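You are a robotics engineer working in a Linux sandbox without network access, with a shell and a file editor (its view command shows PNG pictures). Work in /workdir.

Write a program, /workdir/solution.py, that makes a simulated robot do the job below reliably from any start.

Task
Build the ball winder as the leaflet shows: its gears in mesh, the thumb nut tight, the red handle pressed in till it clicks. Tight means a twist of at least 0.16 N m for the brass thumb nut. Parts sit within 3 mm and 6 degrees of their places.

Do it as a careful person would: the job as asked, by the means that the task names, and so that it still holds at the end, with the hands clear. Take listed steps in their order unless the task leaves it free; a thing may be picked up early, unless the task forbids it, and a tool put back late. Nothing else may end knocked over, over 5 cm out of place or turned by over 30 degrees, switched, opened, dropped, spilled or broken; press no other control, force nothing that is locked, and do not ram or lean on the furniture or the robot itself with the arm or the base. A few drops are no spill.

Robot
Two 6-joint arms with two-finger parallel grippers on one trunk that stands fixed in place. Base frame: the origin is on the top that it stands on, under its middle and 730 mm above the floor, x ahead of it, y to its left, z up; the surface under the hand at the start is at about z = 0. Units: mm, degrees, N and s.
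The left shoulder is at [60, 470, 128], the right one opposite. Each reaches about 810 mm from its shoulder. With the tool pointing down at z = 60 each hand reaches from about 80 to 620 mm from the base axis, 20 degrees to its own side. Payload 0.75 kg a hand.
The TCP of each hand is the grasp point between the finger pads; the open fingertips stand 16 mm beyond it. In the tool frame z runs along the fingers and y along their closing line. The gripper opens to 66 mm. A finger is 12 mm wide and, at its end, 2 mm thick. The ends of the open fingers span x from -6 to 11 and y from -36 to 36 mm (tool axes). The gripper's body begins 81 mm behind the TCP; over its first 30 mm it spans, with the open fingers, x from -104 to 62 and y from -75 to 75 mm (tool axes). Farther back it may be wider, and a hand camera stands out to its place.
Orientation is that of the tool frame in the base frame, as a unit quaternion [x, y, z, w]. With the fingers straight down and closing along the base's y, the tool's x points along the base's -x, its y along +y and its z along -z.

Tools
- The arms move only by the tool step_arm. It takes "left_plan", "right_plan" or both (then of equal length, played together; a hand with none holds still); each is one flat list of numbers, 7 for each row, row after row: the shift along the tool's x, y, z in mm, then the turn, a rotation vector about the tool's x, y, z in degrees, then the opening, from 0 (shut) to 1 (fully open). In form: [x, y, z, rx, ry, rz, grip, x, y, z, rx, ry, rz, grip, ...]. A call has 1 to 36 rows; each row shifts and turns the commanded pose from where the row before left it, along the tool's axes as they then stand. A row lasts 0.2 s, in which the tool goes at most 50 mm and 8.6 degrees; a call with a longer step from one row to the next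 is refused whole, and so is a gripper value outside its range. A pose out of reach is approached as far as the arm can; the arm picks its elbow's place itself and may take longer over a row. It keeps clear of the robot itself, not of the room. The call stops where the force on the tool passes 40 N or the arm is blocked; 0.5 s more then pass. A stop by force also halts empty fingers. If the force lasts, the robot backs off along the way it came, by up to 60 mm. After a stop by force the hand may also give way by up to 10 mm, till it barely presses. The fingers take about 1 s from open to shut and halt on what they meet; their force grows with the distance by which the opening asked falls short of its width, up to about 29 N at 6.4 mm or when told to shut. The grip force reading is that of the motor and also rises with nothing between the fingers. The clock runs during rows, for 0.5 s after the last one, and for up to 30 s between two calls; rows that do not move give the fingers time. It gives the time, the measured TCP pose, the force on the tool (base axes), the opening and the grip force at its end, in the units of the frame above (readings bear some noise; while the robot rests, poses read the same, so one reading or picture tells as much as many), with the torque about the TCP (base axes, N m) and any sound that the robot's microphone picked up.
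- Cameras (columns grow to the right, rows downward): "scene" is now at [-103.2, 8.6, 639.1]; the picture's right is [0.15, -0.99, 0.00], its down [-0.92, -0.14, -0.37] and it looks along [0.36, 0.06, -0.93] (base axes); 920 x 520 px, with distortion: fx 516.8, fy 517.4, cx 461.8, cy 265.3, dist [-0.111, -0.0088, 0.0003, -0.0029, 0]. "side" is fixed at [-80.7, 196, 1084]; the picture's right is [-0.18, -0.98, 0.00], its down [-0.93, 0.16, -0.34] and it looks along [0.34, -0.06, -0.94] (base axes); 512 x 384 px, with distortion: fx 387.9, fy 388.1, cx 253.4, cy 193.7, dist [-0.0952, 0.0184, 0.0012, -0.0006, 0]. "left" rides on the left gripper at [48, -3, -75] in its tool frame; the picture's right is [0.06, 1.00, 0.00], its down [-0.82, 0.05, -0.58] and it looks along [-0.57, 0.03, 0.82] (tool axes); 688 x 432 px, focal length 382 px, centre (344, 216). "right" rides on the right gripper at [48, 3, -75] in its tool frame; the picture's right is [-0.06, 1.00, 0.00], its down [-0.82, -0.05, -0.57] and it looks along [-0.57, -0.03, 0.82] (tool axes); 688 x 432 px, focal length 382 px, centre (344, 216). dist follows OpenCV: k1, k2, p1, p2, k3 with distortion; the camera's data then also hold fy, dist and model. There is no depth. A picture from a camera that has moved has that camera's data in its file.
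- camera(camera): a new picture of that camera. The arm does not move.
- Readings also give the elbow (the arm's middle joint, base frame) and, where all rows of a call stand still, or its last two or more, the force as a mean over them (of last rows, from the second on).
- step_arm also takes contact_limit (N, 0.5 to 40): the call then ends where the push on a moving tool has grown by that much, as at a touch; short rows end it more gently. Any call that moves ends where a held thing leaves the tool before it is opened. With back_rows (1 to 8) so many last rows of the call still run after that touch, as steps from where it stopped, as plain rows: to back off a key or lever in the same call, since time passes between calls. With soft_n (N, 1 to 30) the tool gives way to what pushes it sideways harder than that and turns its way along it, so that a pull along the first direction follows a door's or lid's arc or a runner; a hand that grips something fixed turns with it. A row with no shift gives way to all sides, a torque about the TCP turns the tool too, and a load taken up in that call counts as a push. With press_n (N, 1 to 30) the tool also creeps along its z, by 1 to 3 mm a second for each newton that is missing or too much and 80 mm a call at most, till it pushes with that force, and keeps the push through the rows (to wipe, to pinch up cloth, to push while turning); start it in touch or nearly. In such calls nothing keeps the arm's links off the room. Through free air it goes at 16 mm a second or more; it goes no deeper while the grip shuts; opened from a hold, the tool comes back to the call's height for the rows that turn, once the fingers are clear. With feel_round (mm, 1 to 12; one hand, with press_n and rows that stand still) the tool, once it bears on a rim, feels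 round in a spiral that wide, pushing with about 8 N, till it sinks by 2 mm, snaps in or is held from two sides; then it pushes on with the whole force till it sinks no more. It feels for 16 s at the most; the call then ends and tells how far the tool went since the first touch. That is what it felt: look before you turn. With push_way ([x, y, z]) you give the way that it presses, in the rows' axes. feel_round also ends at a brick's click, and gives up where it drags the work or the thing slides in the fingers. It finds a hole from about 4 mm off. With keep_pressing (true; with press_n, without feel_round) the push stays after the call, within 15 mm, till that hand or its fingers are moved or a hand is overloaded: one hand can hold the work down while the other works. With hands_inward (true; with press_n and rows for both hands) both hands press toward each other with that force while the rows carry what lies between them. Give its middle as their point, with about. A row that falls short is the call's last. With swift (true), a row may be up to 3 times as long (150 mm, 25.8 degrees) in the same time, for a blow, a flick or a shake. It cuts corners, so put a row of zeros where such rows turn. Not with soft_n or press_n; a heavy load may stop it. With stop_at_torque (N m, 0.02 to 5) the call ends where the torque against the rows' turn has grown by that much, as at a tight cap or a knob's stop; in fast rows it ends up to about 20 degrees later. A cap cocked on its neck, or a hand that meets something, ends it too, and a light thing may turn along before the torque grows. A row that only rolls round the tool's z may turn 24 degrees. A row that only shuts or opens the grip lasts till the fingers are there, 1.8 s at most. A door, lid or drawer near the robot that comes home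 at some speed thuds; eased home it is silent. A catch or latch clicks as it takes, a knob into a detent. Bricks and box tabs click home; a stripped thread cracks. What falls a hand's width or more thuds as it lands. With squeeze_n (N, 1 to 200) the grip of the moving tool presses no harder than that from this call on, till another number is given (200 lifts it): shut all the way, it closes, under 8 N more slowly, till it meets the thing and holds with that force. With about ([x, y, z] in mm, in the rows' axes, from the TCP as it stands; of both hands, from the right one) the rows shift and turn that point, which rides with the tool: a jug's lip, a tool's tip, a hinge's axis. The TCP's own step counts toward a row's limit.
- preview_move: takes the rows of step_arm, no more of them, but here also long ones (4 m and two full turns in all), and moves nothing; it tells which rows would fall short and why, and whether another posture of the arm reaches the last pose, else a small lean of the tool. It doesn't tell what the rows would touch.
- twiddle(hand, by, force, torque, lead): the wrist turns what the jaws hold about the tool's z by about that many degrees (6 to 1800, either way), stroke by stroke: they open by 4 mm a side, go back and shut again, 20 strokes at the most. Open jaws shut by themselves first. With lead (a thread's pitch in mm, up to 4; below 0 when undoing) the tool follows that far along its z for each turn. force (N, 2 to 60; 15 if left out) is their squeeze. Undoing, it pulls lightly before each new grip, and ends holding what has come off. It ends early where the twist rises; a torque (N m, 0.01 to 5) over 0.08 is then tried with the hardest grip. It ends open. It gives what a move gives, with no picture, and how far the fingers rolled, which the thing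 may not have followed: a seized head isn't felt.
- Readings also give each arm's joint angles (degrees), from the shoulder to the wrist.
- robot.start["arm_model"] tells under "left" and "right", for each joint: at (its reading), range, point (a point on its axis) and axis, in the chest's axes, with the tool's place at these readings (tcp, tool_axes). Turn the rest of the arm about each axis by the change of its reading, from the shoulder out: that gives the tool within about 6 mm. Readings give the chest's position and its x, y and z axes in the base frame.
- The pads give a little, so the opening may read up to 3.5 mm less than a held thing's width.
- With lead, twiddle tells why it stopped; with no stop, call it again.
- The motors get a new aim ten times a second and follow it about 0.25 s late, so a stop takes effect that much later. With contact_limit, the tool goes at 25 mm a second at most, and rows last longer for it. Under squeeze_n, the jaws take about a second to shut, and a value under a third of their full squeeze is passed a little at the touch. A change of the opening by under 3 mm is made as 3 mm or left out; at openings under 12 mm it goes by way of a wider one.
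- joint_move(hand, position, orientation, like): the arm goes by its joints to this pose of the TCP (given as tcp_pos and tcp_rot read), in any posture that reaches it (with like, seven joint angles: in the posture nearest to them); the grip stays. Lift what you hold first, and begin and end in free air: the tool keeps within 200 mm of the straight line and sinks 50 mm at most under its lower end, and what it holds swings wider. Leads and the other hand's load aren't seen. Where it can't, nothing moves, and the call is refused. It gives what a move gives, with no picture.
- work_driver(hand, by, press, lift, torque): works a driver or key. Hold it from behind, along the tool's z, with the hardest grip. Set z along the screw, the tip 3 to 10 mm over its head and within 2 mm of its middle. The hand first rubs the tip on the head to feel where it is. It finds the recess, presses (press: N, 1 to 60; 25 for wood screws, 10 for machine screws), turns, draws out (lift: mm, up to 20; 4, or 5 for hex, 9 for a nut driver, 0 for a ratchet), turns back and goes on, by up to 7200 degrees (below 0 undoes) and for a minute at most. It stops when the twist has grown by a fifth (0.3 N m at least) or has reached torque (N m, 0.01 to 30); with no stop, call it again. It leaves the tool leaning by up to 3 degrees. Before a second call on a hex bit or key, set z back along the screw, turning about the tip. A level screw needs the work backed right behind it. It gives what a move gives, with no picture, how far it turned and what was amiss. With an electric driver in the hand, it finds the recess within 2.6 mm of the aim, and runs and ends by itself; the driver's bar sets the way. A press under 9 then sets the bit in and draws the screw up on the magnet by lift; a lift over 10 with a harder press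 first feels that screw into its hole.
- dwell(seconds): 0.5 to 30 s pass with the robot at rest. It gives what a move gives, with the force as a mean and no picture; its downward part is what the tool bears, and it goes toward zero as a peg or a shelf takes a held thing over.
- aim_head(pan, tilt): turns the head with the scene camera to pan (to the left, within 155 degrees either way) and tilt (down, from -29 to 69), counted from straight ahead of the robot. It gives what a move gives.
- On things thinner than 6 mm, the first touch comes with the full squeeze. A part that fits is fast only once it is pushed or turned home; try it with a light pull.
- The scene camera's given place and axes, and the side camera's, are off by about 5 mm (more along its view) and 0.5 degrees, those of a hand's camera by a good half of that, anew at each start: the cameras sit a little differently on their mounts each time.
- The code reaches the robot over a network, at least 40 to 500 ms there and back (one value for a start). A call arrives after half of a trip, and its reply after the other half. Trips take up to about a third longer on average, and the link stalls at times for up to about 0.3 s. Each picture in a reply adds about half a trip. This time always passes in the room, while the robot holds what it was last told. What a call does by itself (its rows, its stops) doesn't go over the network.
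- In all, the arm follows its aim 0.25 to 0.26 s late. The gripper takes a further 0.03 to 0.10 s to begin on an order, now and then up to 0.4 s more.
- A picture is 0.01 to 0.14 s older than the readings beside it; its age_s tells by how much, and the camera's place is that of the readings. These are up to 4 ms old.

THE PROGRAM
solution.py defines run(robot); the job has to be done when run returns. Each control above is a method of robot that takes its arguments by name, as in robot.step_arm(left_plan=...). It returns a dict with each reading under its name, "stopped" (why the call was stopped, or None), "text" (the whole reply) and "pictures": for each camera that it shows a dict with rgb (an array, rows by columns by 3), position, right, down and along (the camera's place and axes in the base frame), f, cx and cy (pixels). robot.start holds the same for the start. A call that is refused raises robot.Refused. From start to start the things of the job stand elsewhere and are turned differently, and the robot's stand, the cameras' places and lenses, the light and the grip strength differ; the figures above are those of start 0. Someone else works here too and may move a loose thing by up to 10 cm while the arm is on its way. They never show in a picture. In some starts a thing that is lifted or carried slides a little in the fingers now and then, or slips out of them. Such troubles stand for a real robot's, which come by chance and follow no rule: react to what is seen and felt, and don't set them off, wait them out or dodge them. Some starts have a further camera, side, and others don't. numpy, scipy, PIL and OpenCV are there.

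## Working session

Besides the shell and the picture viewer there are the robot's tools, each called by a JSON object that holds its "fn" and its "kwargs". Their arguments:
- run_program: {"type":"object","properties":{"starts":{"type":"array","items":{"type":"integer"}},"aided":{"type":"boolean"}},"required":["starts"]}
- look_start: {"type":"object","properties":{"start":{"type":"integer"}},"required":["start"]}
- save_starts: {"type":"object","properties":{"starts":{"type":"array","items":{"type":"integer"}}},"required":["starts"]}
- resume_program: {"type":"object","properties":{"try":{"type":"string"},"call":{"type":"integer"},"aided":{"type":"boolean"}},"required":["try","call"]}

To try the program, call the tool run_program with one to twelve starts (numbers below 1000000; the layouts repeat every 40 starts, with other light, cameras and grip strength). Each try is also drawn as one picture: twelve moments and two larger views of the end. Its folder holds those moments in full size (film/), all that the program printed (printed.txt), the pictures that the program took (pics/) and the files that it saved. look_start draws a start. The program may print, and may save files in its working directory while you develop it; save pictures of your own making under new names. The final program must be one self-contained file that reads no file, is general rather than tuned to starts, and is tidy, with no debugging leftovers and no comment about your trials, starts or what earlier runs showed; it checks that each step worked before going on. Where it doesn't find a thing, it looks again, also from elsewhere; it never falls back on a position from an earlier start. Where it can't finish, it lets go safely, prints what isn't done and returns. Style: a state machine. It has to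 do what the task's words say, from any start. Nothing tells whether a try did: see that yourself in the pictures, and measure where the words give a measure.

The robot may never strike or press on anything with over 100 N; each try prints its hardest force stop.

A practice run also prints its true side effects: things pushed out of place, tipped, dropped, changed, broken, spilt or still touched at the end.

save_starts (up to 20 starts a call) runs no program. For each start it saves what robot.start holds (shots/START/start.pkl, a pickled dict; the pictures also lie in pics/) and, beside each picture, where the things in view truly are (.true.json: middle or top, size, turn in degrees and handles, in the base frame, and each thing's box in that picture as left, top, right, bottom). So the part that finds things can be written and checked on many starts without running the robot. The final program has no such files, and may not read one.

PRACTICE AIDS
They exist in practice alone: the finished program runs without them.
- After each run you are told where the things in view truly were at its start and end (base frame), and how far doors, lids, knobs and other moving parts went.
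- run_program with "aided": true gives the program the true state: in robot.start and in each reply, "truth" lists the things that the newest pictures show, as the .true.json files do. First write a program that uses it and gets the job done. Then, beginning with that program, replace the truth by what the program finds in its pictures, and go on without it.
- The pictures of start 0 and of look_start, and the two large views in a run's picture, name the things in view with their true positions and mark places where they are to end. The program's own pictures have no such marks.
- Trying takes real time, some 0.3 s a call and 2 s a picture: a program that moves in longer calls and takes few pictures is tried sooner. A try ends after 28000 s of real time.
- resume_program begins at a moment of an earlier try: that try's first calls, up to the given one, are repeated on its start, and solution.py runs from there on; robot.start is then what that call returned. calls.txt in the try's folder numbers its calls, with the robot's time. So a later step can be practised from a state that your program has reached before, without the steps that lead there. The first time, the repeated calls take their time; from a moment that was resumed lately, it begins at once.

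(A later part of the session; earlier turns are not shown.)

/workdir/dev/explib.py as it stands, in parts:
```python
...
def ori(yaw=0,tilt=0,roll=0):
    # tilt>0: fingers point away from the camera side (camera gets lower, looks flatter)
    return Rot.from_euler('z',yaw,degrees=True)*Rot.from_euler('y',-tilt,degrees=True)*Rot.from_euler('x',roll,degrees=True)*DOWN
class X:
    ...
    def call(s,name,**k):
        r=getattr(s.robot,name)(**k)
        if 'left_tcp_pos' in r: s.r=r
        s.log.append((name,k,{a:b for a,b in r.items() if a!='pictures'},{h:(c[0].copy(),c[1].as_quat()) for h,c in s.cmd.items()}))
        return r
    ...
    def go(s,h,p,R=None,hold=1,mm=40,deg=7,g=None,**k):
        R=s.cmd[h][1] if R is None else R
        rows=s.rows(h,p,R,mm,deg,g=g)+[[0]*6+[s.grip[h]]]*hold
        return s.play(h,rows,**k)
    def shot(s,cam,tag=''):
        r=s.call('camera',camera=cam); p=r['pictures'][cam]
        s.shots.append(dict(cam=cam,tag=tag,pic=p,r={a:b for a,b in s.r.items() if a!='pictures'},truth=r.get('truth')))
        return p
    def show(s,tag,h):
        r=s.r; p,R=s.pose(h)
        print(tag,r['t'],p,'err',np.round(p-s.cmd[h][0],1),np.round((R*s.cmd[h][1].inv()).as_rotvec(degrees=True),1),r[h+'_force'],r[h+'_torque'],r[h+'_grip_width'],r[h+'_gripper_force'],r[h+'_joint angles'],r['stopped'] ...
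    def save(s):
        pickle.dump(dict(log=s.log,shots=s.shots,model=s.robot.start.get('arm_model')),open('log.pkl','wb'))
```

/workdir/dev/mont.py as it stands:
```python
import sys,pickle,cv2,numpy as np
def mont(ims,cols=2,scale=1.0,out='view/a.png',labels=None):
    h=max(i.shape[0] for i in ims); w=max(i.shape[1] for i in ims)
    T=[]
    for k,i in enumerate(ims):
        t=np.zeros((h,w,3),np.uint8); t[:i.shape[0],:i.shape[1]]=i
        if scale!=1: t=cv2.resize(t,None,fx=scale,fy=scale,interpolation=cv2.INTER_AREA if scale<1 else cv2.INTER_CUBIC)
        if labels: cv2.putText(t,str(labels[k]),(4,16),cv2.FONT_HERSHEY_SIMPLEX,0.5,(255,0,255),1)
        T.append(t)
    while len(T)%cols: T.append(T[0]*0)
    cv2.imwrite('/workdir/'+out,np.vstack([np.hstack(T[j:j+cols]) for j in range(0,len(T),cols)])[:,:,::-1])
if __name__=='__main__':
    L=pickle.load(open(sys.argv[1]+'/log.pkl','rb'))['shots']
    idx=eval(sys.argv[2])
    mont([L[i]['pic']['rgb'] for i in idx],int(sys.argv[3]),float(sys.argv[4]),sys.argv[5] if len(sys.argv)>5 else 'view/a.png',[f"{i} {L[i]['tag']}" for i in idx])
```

View /workdir/view/a.png

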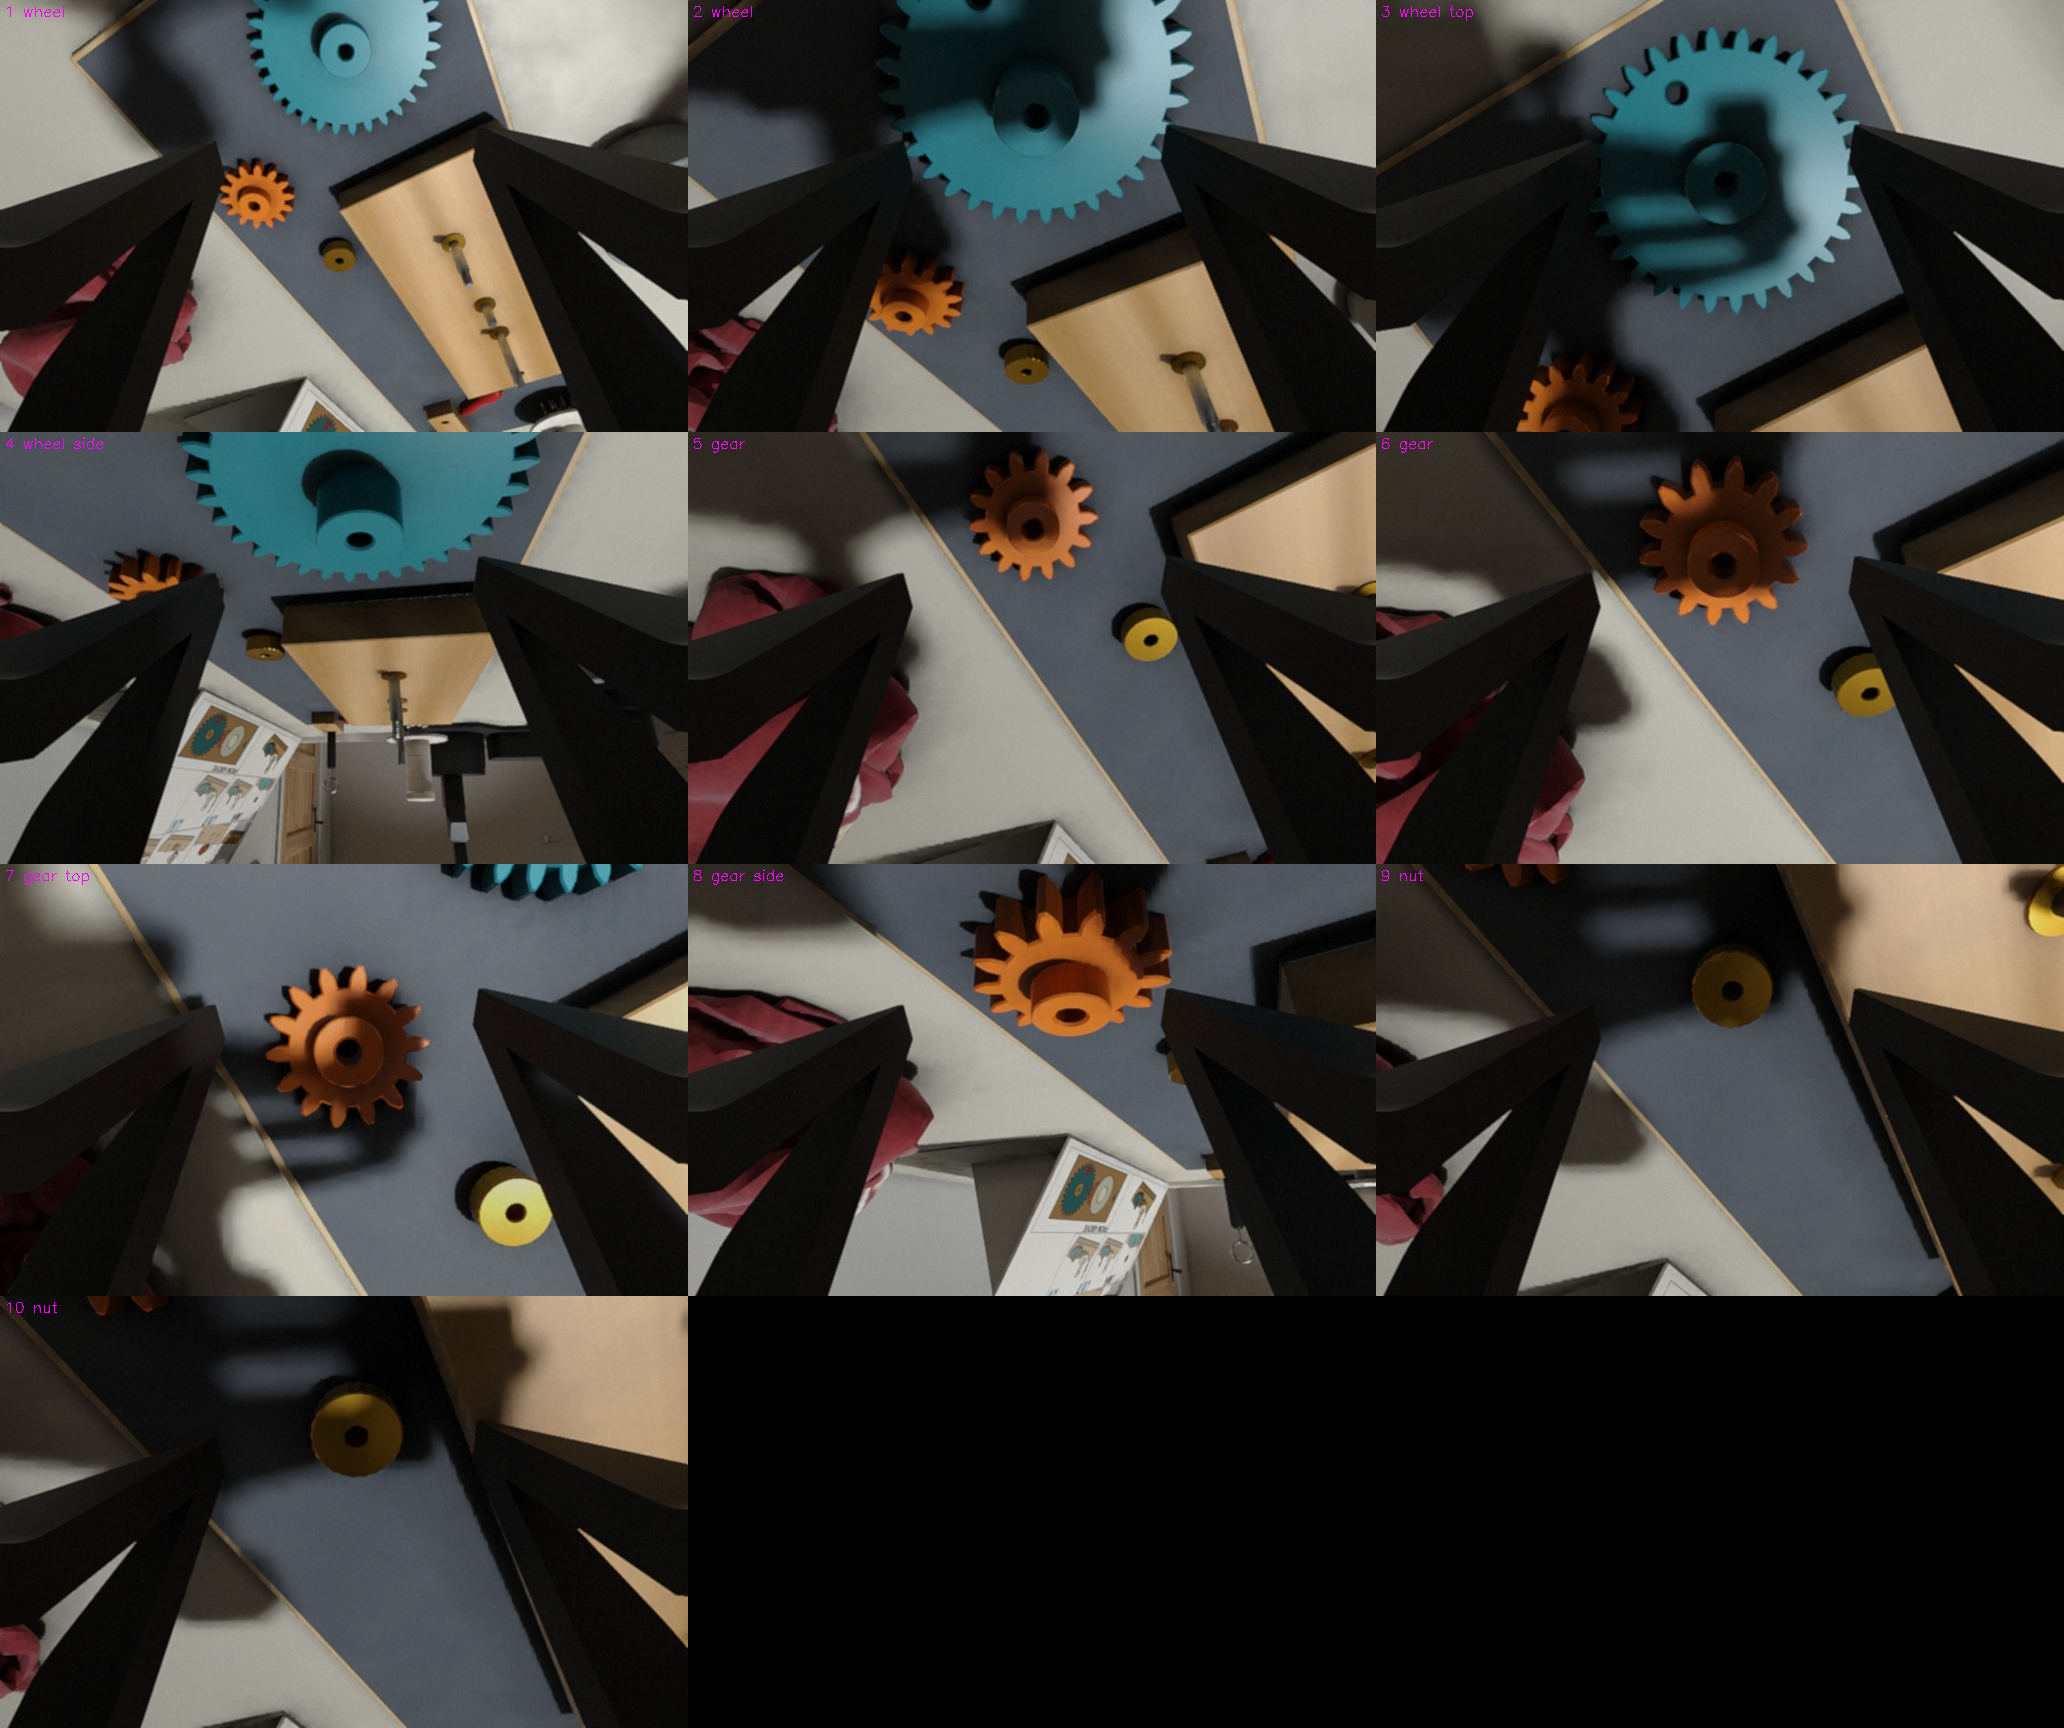

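View /workdir/view/b.png

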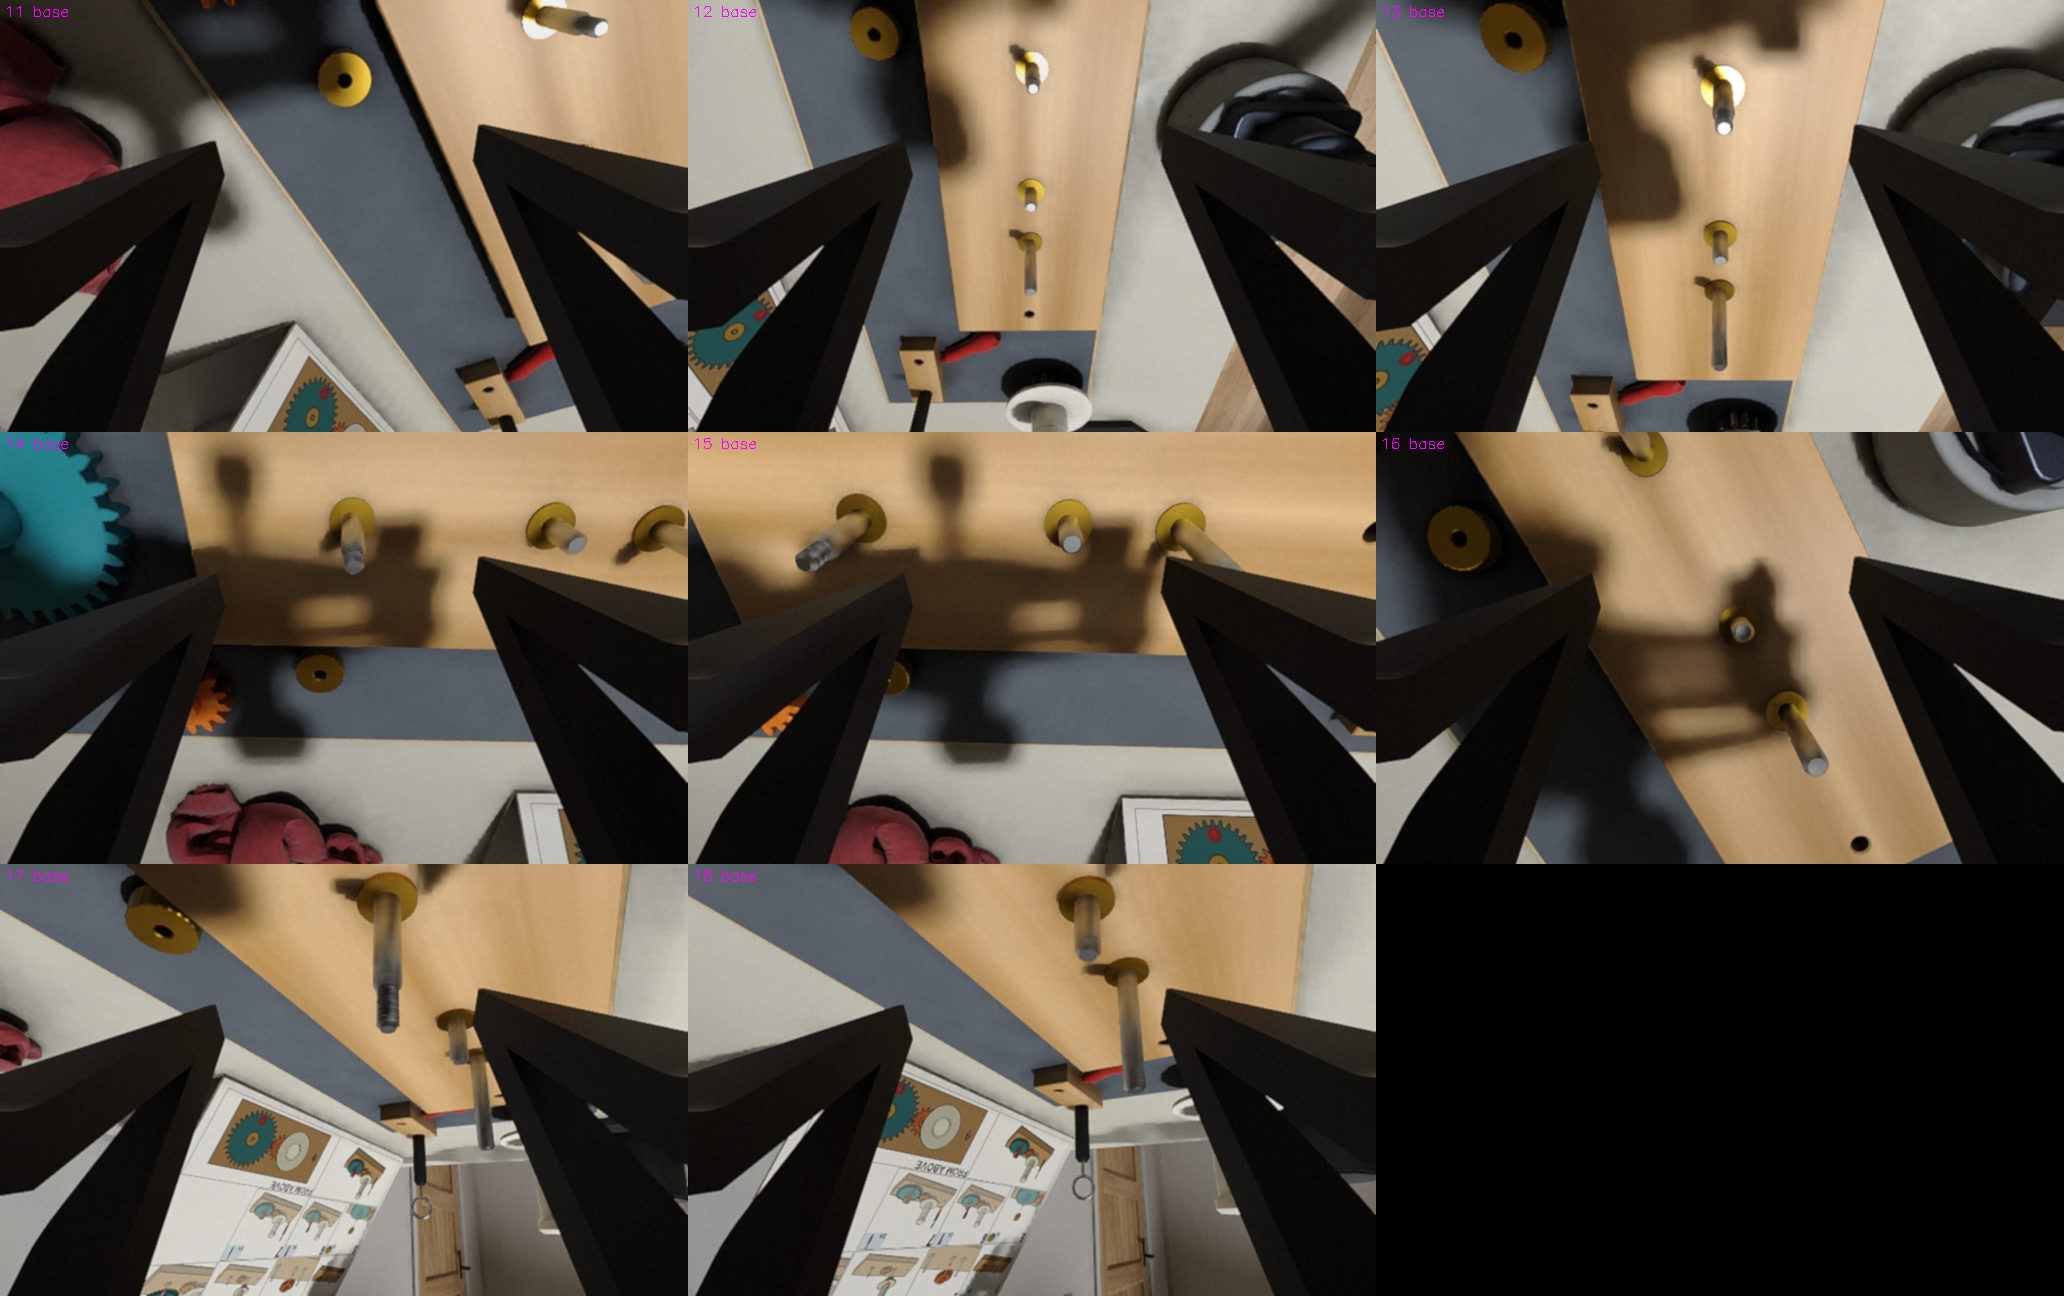

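View /workdir/view/c.png

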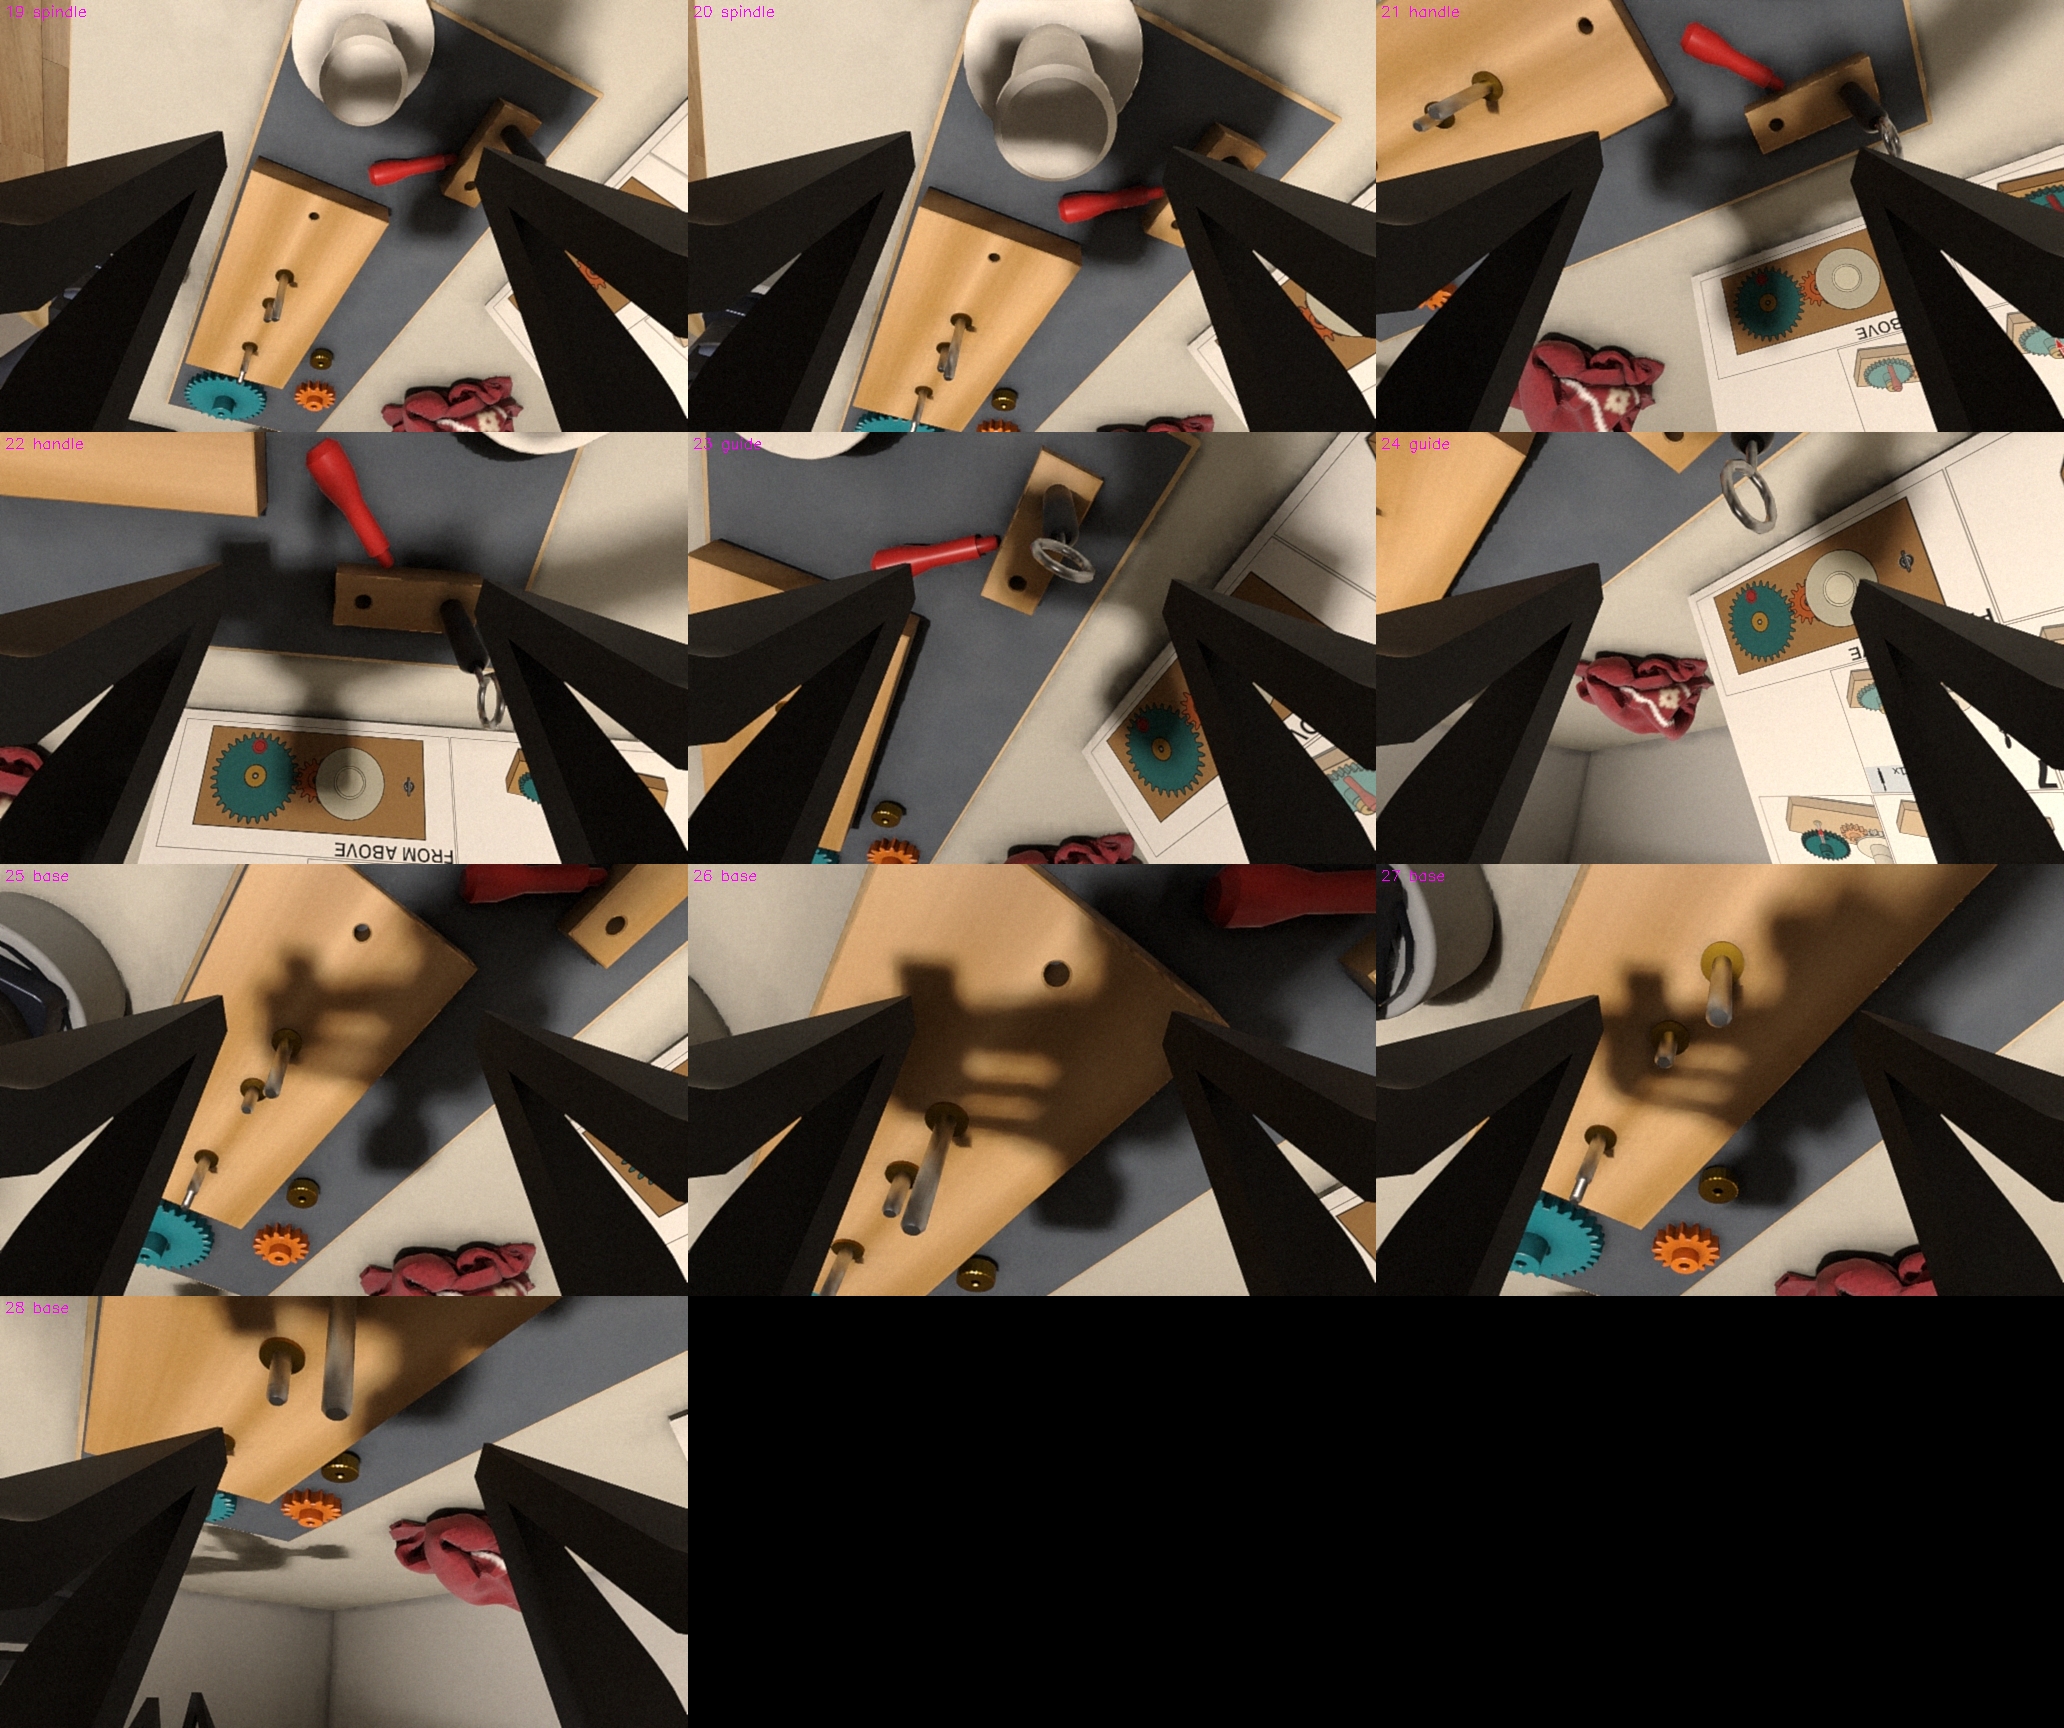

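```bash
cd /workdir; cat > solution.py <<'EOF'
import sys; sys.path.insert(0,'/workdir/dev')
from explib import *
def run(robot):
    x=X(robot)
    def v(h,p,R,tag,cam=None):
        x.go(h,p,R,hold=2); x.shot(cam or h,tag)
    try:
        x.call('aim_head',pan=0,tilt=50)
        x.go('left',[250,450,300],ori(-20))
        for h,sg in (('left',1),('right',-1)):
            x.go(h,[330,sg*330,330] if h=='right' else [300,470,300],ori(0,0))
            x.go(h,[400,-400,150] if h=='right' else [330,600,200],ori(0,-10),hold=2)
            for g in (1,0.75,0.5,0.25,0):
                x.go(h,x.cmd[h][0],g=g,hold=4); x.shot(h,f'open {g}'); x.show('open',h)
            x.go(h,x.cmd[h][0],g=1,hold=4)
            x.go(h,[330,sg*330,330] if h=='right' else [250,470,330],ori(0,0))
        # look at the right gripper with the left camera
        x.go('right',[230,-60,200],ori(70))
        x.go('left',[230,330,330],ori(-90,20))
        x.go('left',[230,150,270],ori(-90,50),hold=2)
        for yaw in (90,45,0,-45,-90):
            v('right',[230,-60,200],ori(yaw),f'grip {yaw}','left'); x.shot('scene',f'grip {yaw}')
        x.go('right',[230,-60,200],ori(90),g=0); x.shot('left','shut')
        x.go('right',[230,-60,200],ori(0),g=0); x.shot('left','shut')
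        x.go('right',[250,-300,300],ori(40),g=1)
        x.go('left',[150,120,260],ori(-90,0))
        x.go('left',[150,150,250],ori(-90,0))
        # side views of the spindle, guide and handle
        x.go('left',[230,200,250],ori(-60,0))
        x.go('left',[250,400,300],ori(-20,0))
        x.go('right',[200,60,200],ori(80,20))
        v('right',[200,120,130],ori(80,40),'side')
        v('right',[180,170,100],ori(110,45),'side')
        v('right',[190,170,100],ori(70,40),'side')
        x.go('right',[190,100,200],ori(70,20))
    finally: x.save()
EOF
```

```text
(no output)
```

{"fn": "run_program", "kwargs": {"starts": [0]}}

```text
start 0: the program ran to its end; ended at 96 s after 65 calls; force stops 0; side effects: none; picture: runs/005_start0/film.png
truly, at the start (base frame, mm): small gear middle [258.0, -145.0, 20.0], turned 78.0 degrees; yarn spindle middle [124.0, 282.0, 67.0], turned 71.0 degrees; crank wheel middle [150.0, -205.0, 24.0], turned -90.0 degrees; yarn guide middle [250.0, 270.0, 63.0], turned -90.0 degrees; brass thumb nut middle [234.0, -64.0, 16.0], turned -77.0 degrees; crank handle middle [203.0, 212.0, 17.0], turned 112.0 degrees; ball winder leaflet middle [460.0, 300.0, 133.0], turned -90.0 degrees; red jumper middle [466.0, -107.0, 24.0], its own corners (two of the hem, then the upper outer ends) [[479.0, -11.0, 5.0], [554.0, -193.0, 3.0], [491.0, -150.0, 8.0], [411.0, -112.0, 3.0]], the middle of its top edge [532.0, -83.0, 1.0], 20% lying open
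truly, at the end (base frame, mm): small gear middle [258.0, -145.0, 20.0], turned 78.0 degrees; yarn spindle middle [124.0, 282.0, 67.0], turned 71.0 degrees; crank wheel middle [150.0, -205.0, 24.0], turned -90.0 degrees; yarn guide middle [250.0, 270.0, 63.0], turned -90.0 degrees; brass thumb nut middle [234.0, -64.0, 16.0], turned -77.0 degrees; crank handle middle [203.0, 212.0, 17.0], turned 112.0 degrees; ball winder base middle [145.0, 25.0, 49.0], turned -90.0 degrees; winder project board middle [190.0, 20.0, 14.0], turned -90.0 degrees; ball winder leaflet middle [460.0, 300.0, 133.0], turned -90.0 degrees; red jumper middle [466.0, -107.0, 24.0], its own corners (two of the hem, then the upper outer ends) [[479.0, -11.0, 5.0], [554.0, -193.0, 3.0], [491.0, -150.0, 8.0], [411.0, -112.0, 3.0]], the middle of its top edge [532.0, -83.0, 1.0], 20% lying open
open 8.3 [329.5 597.1 205.5] err [-0.5 -2.9  5.5] [-0.1 -0.7  0.4] [-3.4, -3.4, 0.3] [-0.16, 0.24, 0.06] 66.0 0.1 [-22.9, -5.7, 0.0, 101.4, -3.5, 92.9, -22.6] None
open 10.5 [329.  598.3 205.5] err [-1.  -1.7  5.5] [-0.1 -0.7  0.4] [-4.7, -2.4, -0.7] [0.05, 0.05, 0.04] 49.9 0.1 [-23.2, -5.7, 0.0, 101.4, -3.5, 92.9, -22.8] None
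open 12.6 [329.1 598.4 205.1] err [-0.9 -1.6  5.1] [-0.2 -0.7 -0.1] [-4.9, -3.3, -1.4] [0.04, 0.09, 0.06] 32.9 0.1 [-23.2, -5.6, 0.0, 101.4, -3.5, 92.9, -23.3] None
open 14.8 [329.3 598.5 204.4] err [-0.7 -1.5  4.4] [-0.2 -0.6 -0.1] [-5.8, -2.8, -2.1] [0.07, 0.09, 0.0] 17.0 0.1 [-23.2, -5.5, 0.0, 101.4, -3.5, 92.9, -23.3] None
open 16.9 [329.4 598.6 203.9] err [-0.6 -1.4  3.9] [-0.2 -0.5 -0.1] [-7.8, -3.1, -4.4] [0.18, -0.18, -0.02] 0.0 23.2 [-23.2, -5.4, 0.0, 101.4, -3.5, 92.9, -23.3] None
open 27.7 [ 400.6 -397.7  154. ] err [0.6 2.3 4. ] [ 0.4 -0.5  0.1] [0.4, 0.6, 4.7] [-0.03, 0.23, -0.02] 66.0 0.1 [10.7, 5.6, 0.0, 97.8, 2.2, 85.9, 10.2] None
open 30.0 [ 400.7 -397.9  153.7] err [0.7 2.1 3.7] [ 0.4 -0.4  0.1] [0.7, 0.3, 4.3] [-0.02, 0.11, -0.08] 49.9 0.1 [10.7, 5.7, 0.0, 97.8, 2.2, 85.9, 10.2] None
open 32.2 [ 400.7 -397.9  153.5] err [0.7 2.1 3.5] [ 0.4 -0.4  0.1] [-0.9, -0.2, 1.3] [0.06, -0.21, 0.0] 32.9 0.0 [10.7, 5.7, 0.0, 97.8, 2.2, 85.9, 10.2] None
open 34.4 [ 400.5 -398.1  152.5] err [0.5 1.9 2.5] [ 0.4 -0.4  0.1] [3.2, 0.1, 4.0] [0.03, 0.31, -0.03] 17.0 0.0 [10.7, 5.7, 0.0, 98.0, 2.2, 85.7, 10.2] None
open 36.5 [ 400.1 -398.1  152.5] err [0.1 1.9 2.5] [ 0.4 -0.2  0.1] [-4.6, -0.5, 0.2] [0.08, -0.3, 0.0] 0.0 22.9 [10.7, 5.7, 0.0, 98.0, 2.2, 85.8, 10.2] None
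```

```bash
cd /workdir; python3 dev/mont.py runs/005_start0 "range(0,10)" 5 0.6 view/a.png; python3 dev/mont.py runs/005_start0 "[10,12,14,16,18,20,21,22,23,24]" 3 1 view/b.png;python3 dev/mont.py runs/005_start0 "[11,13,15,19]" 2 1 view/c.png
```

```text
(no output)
```

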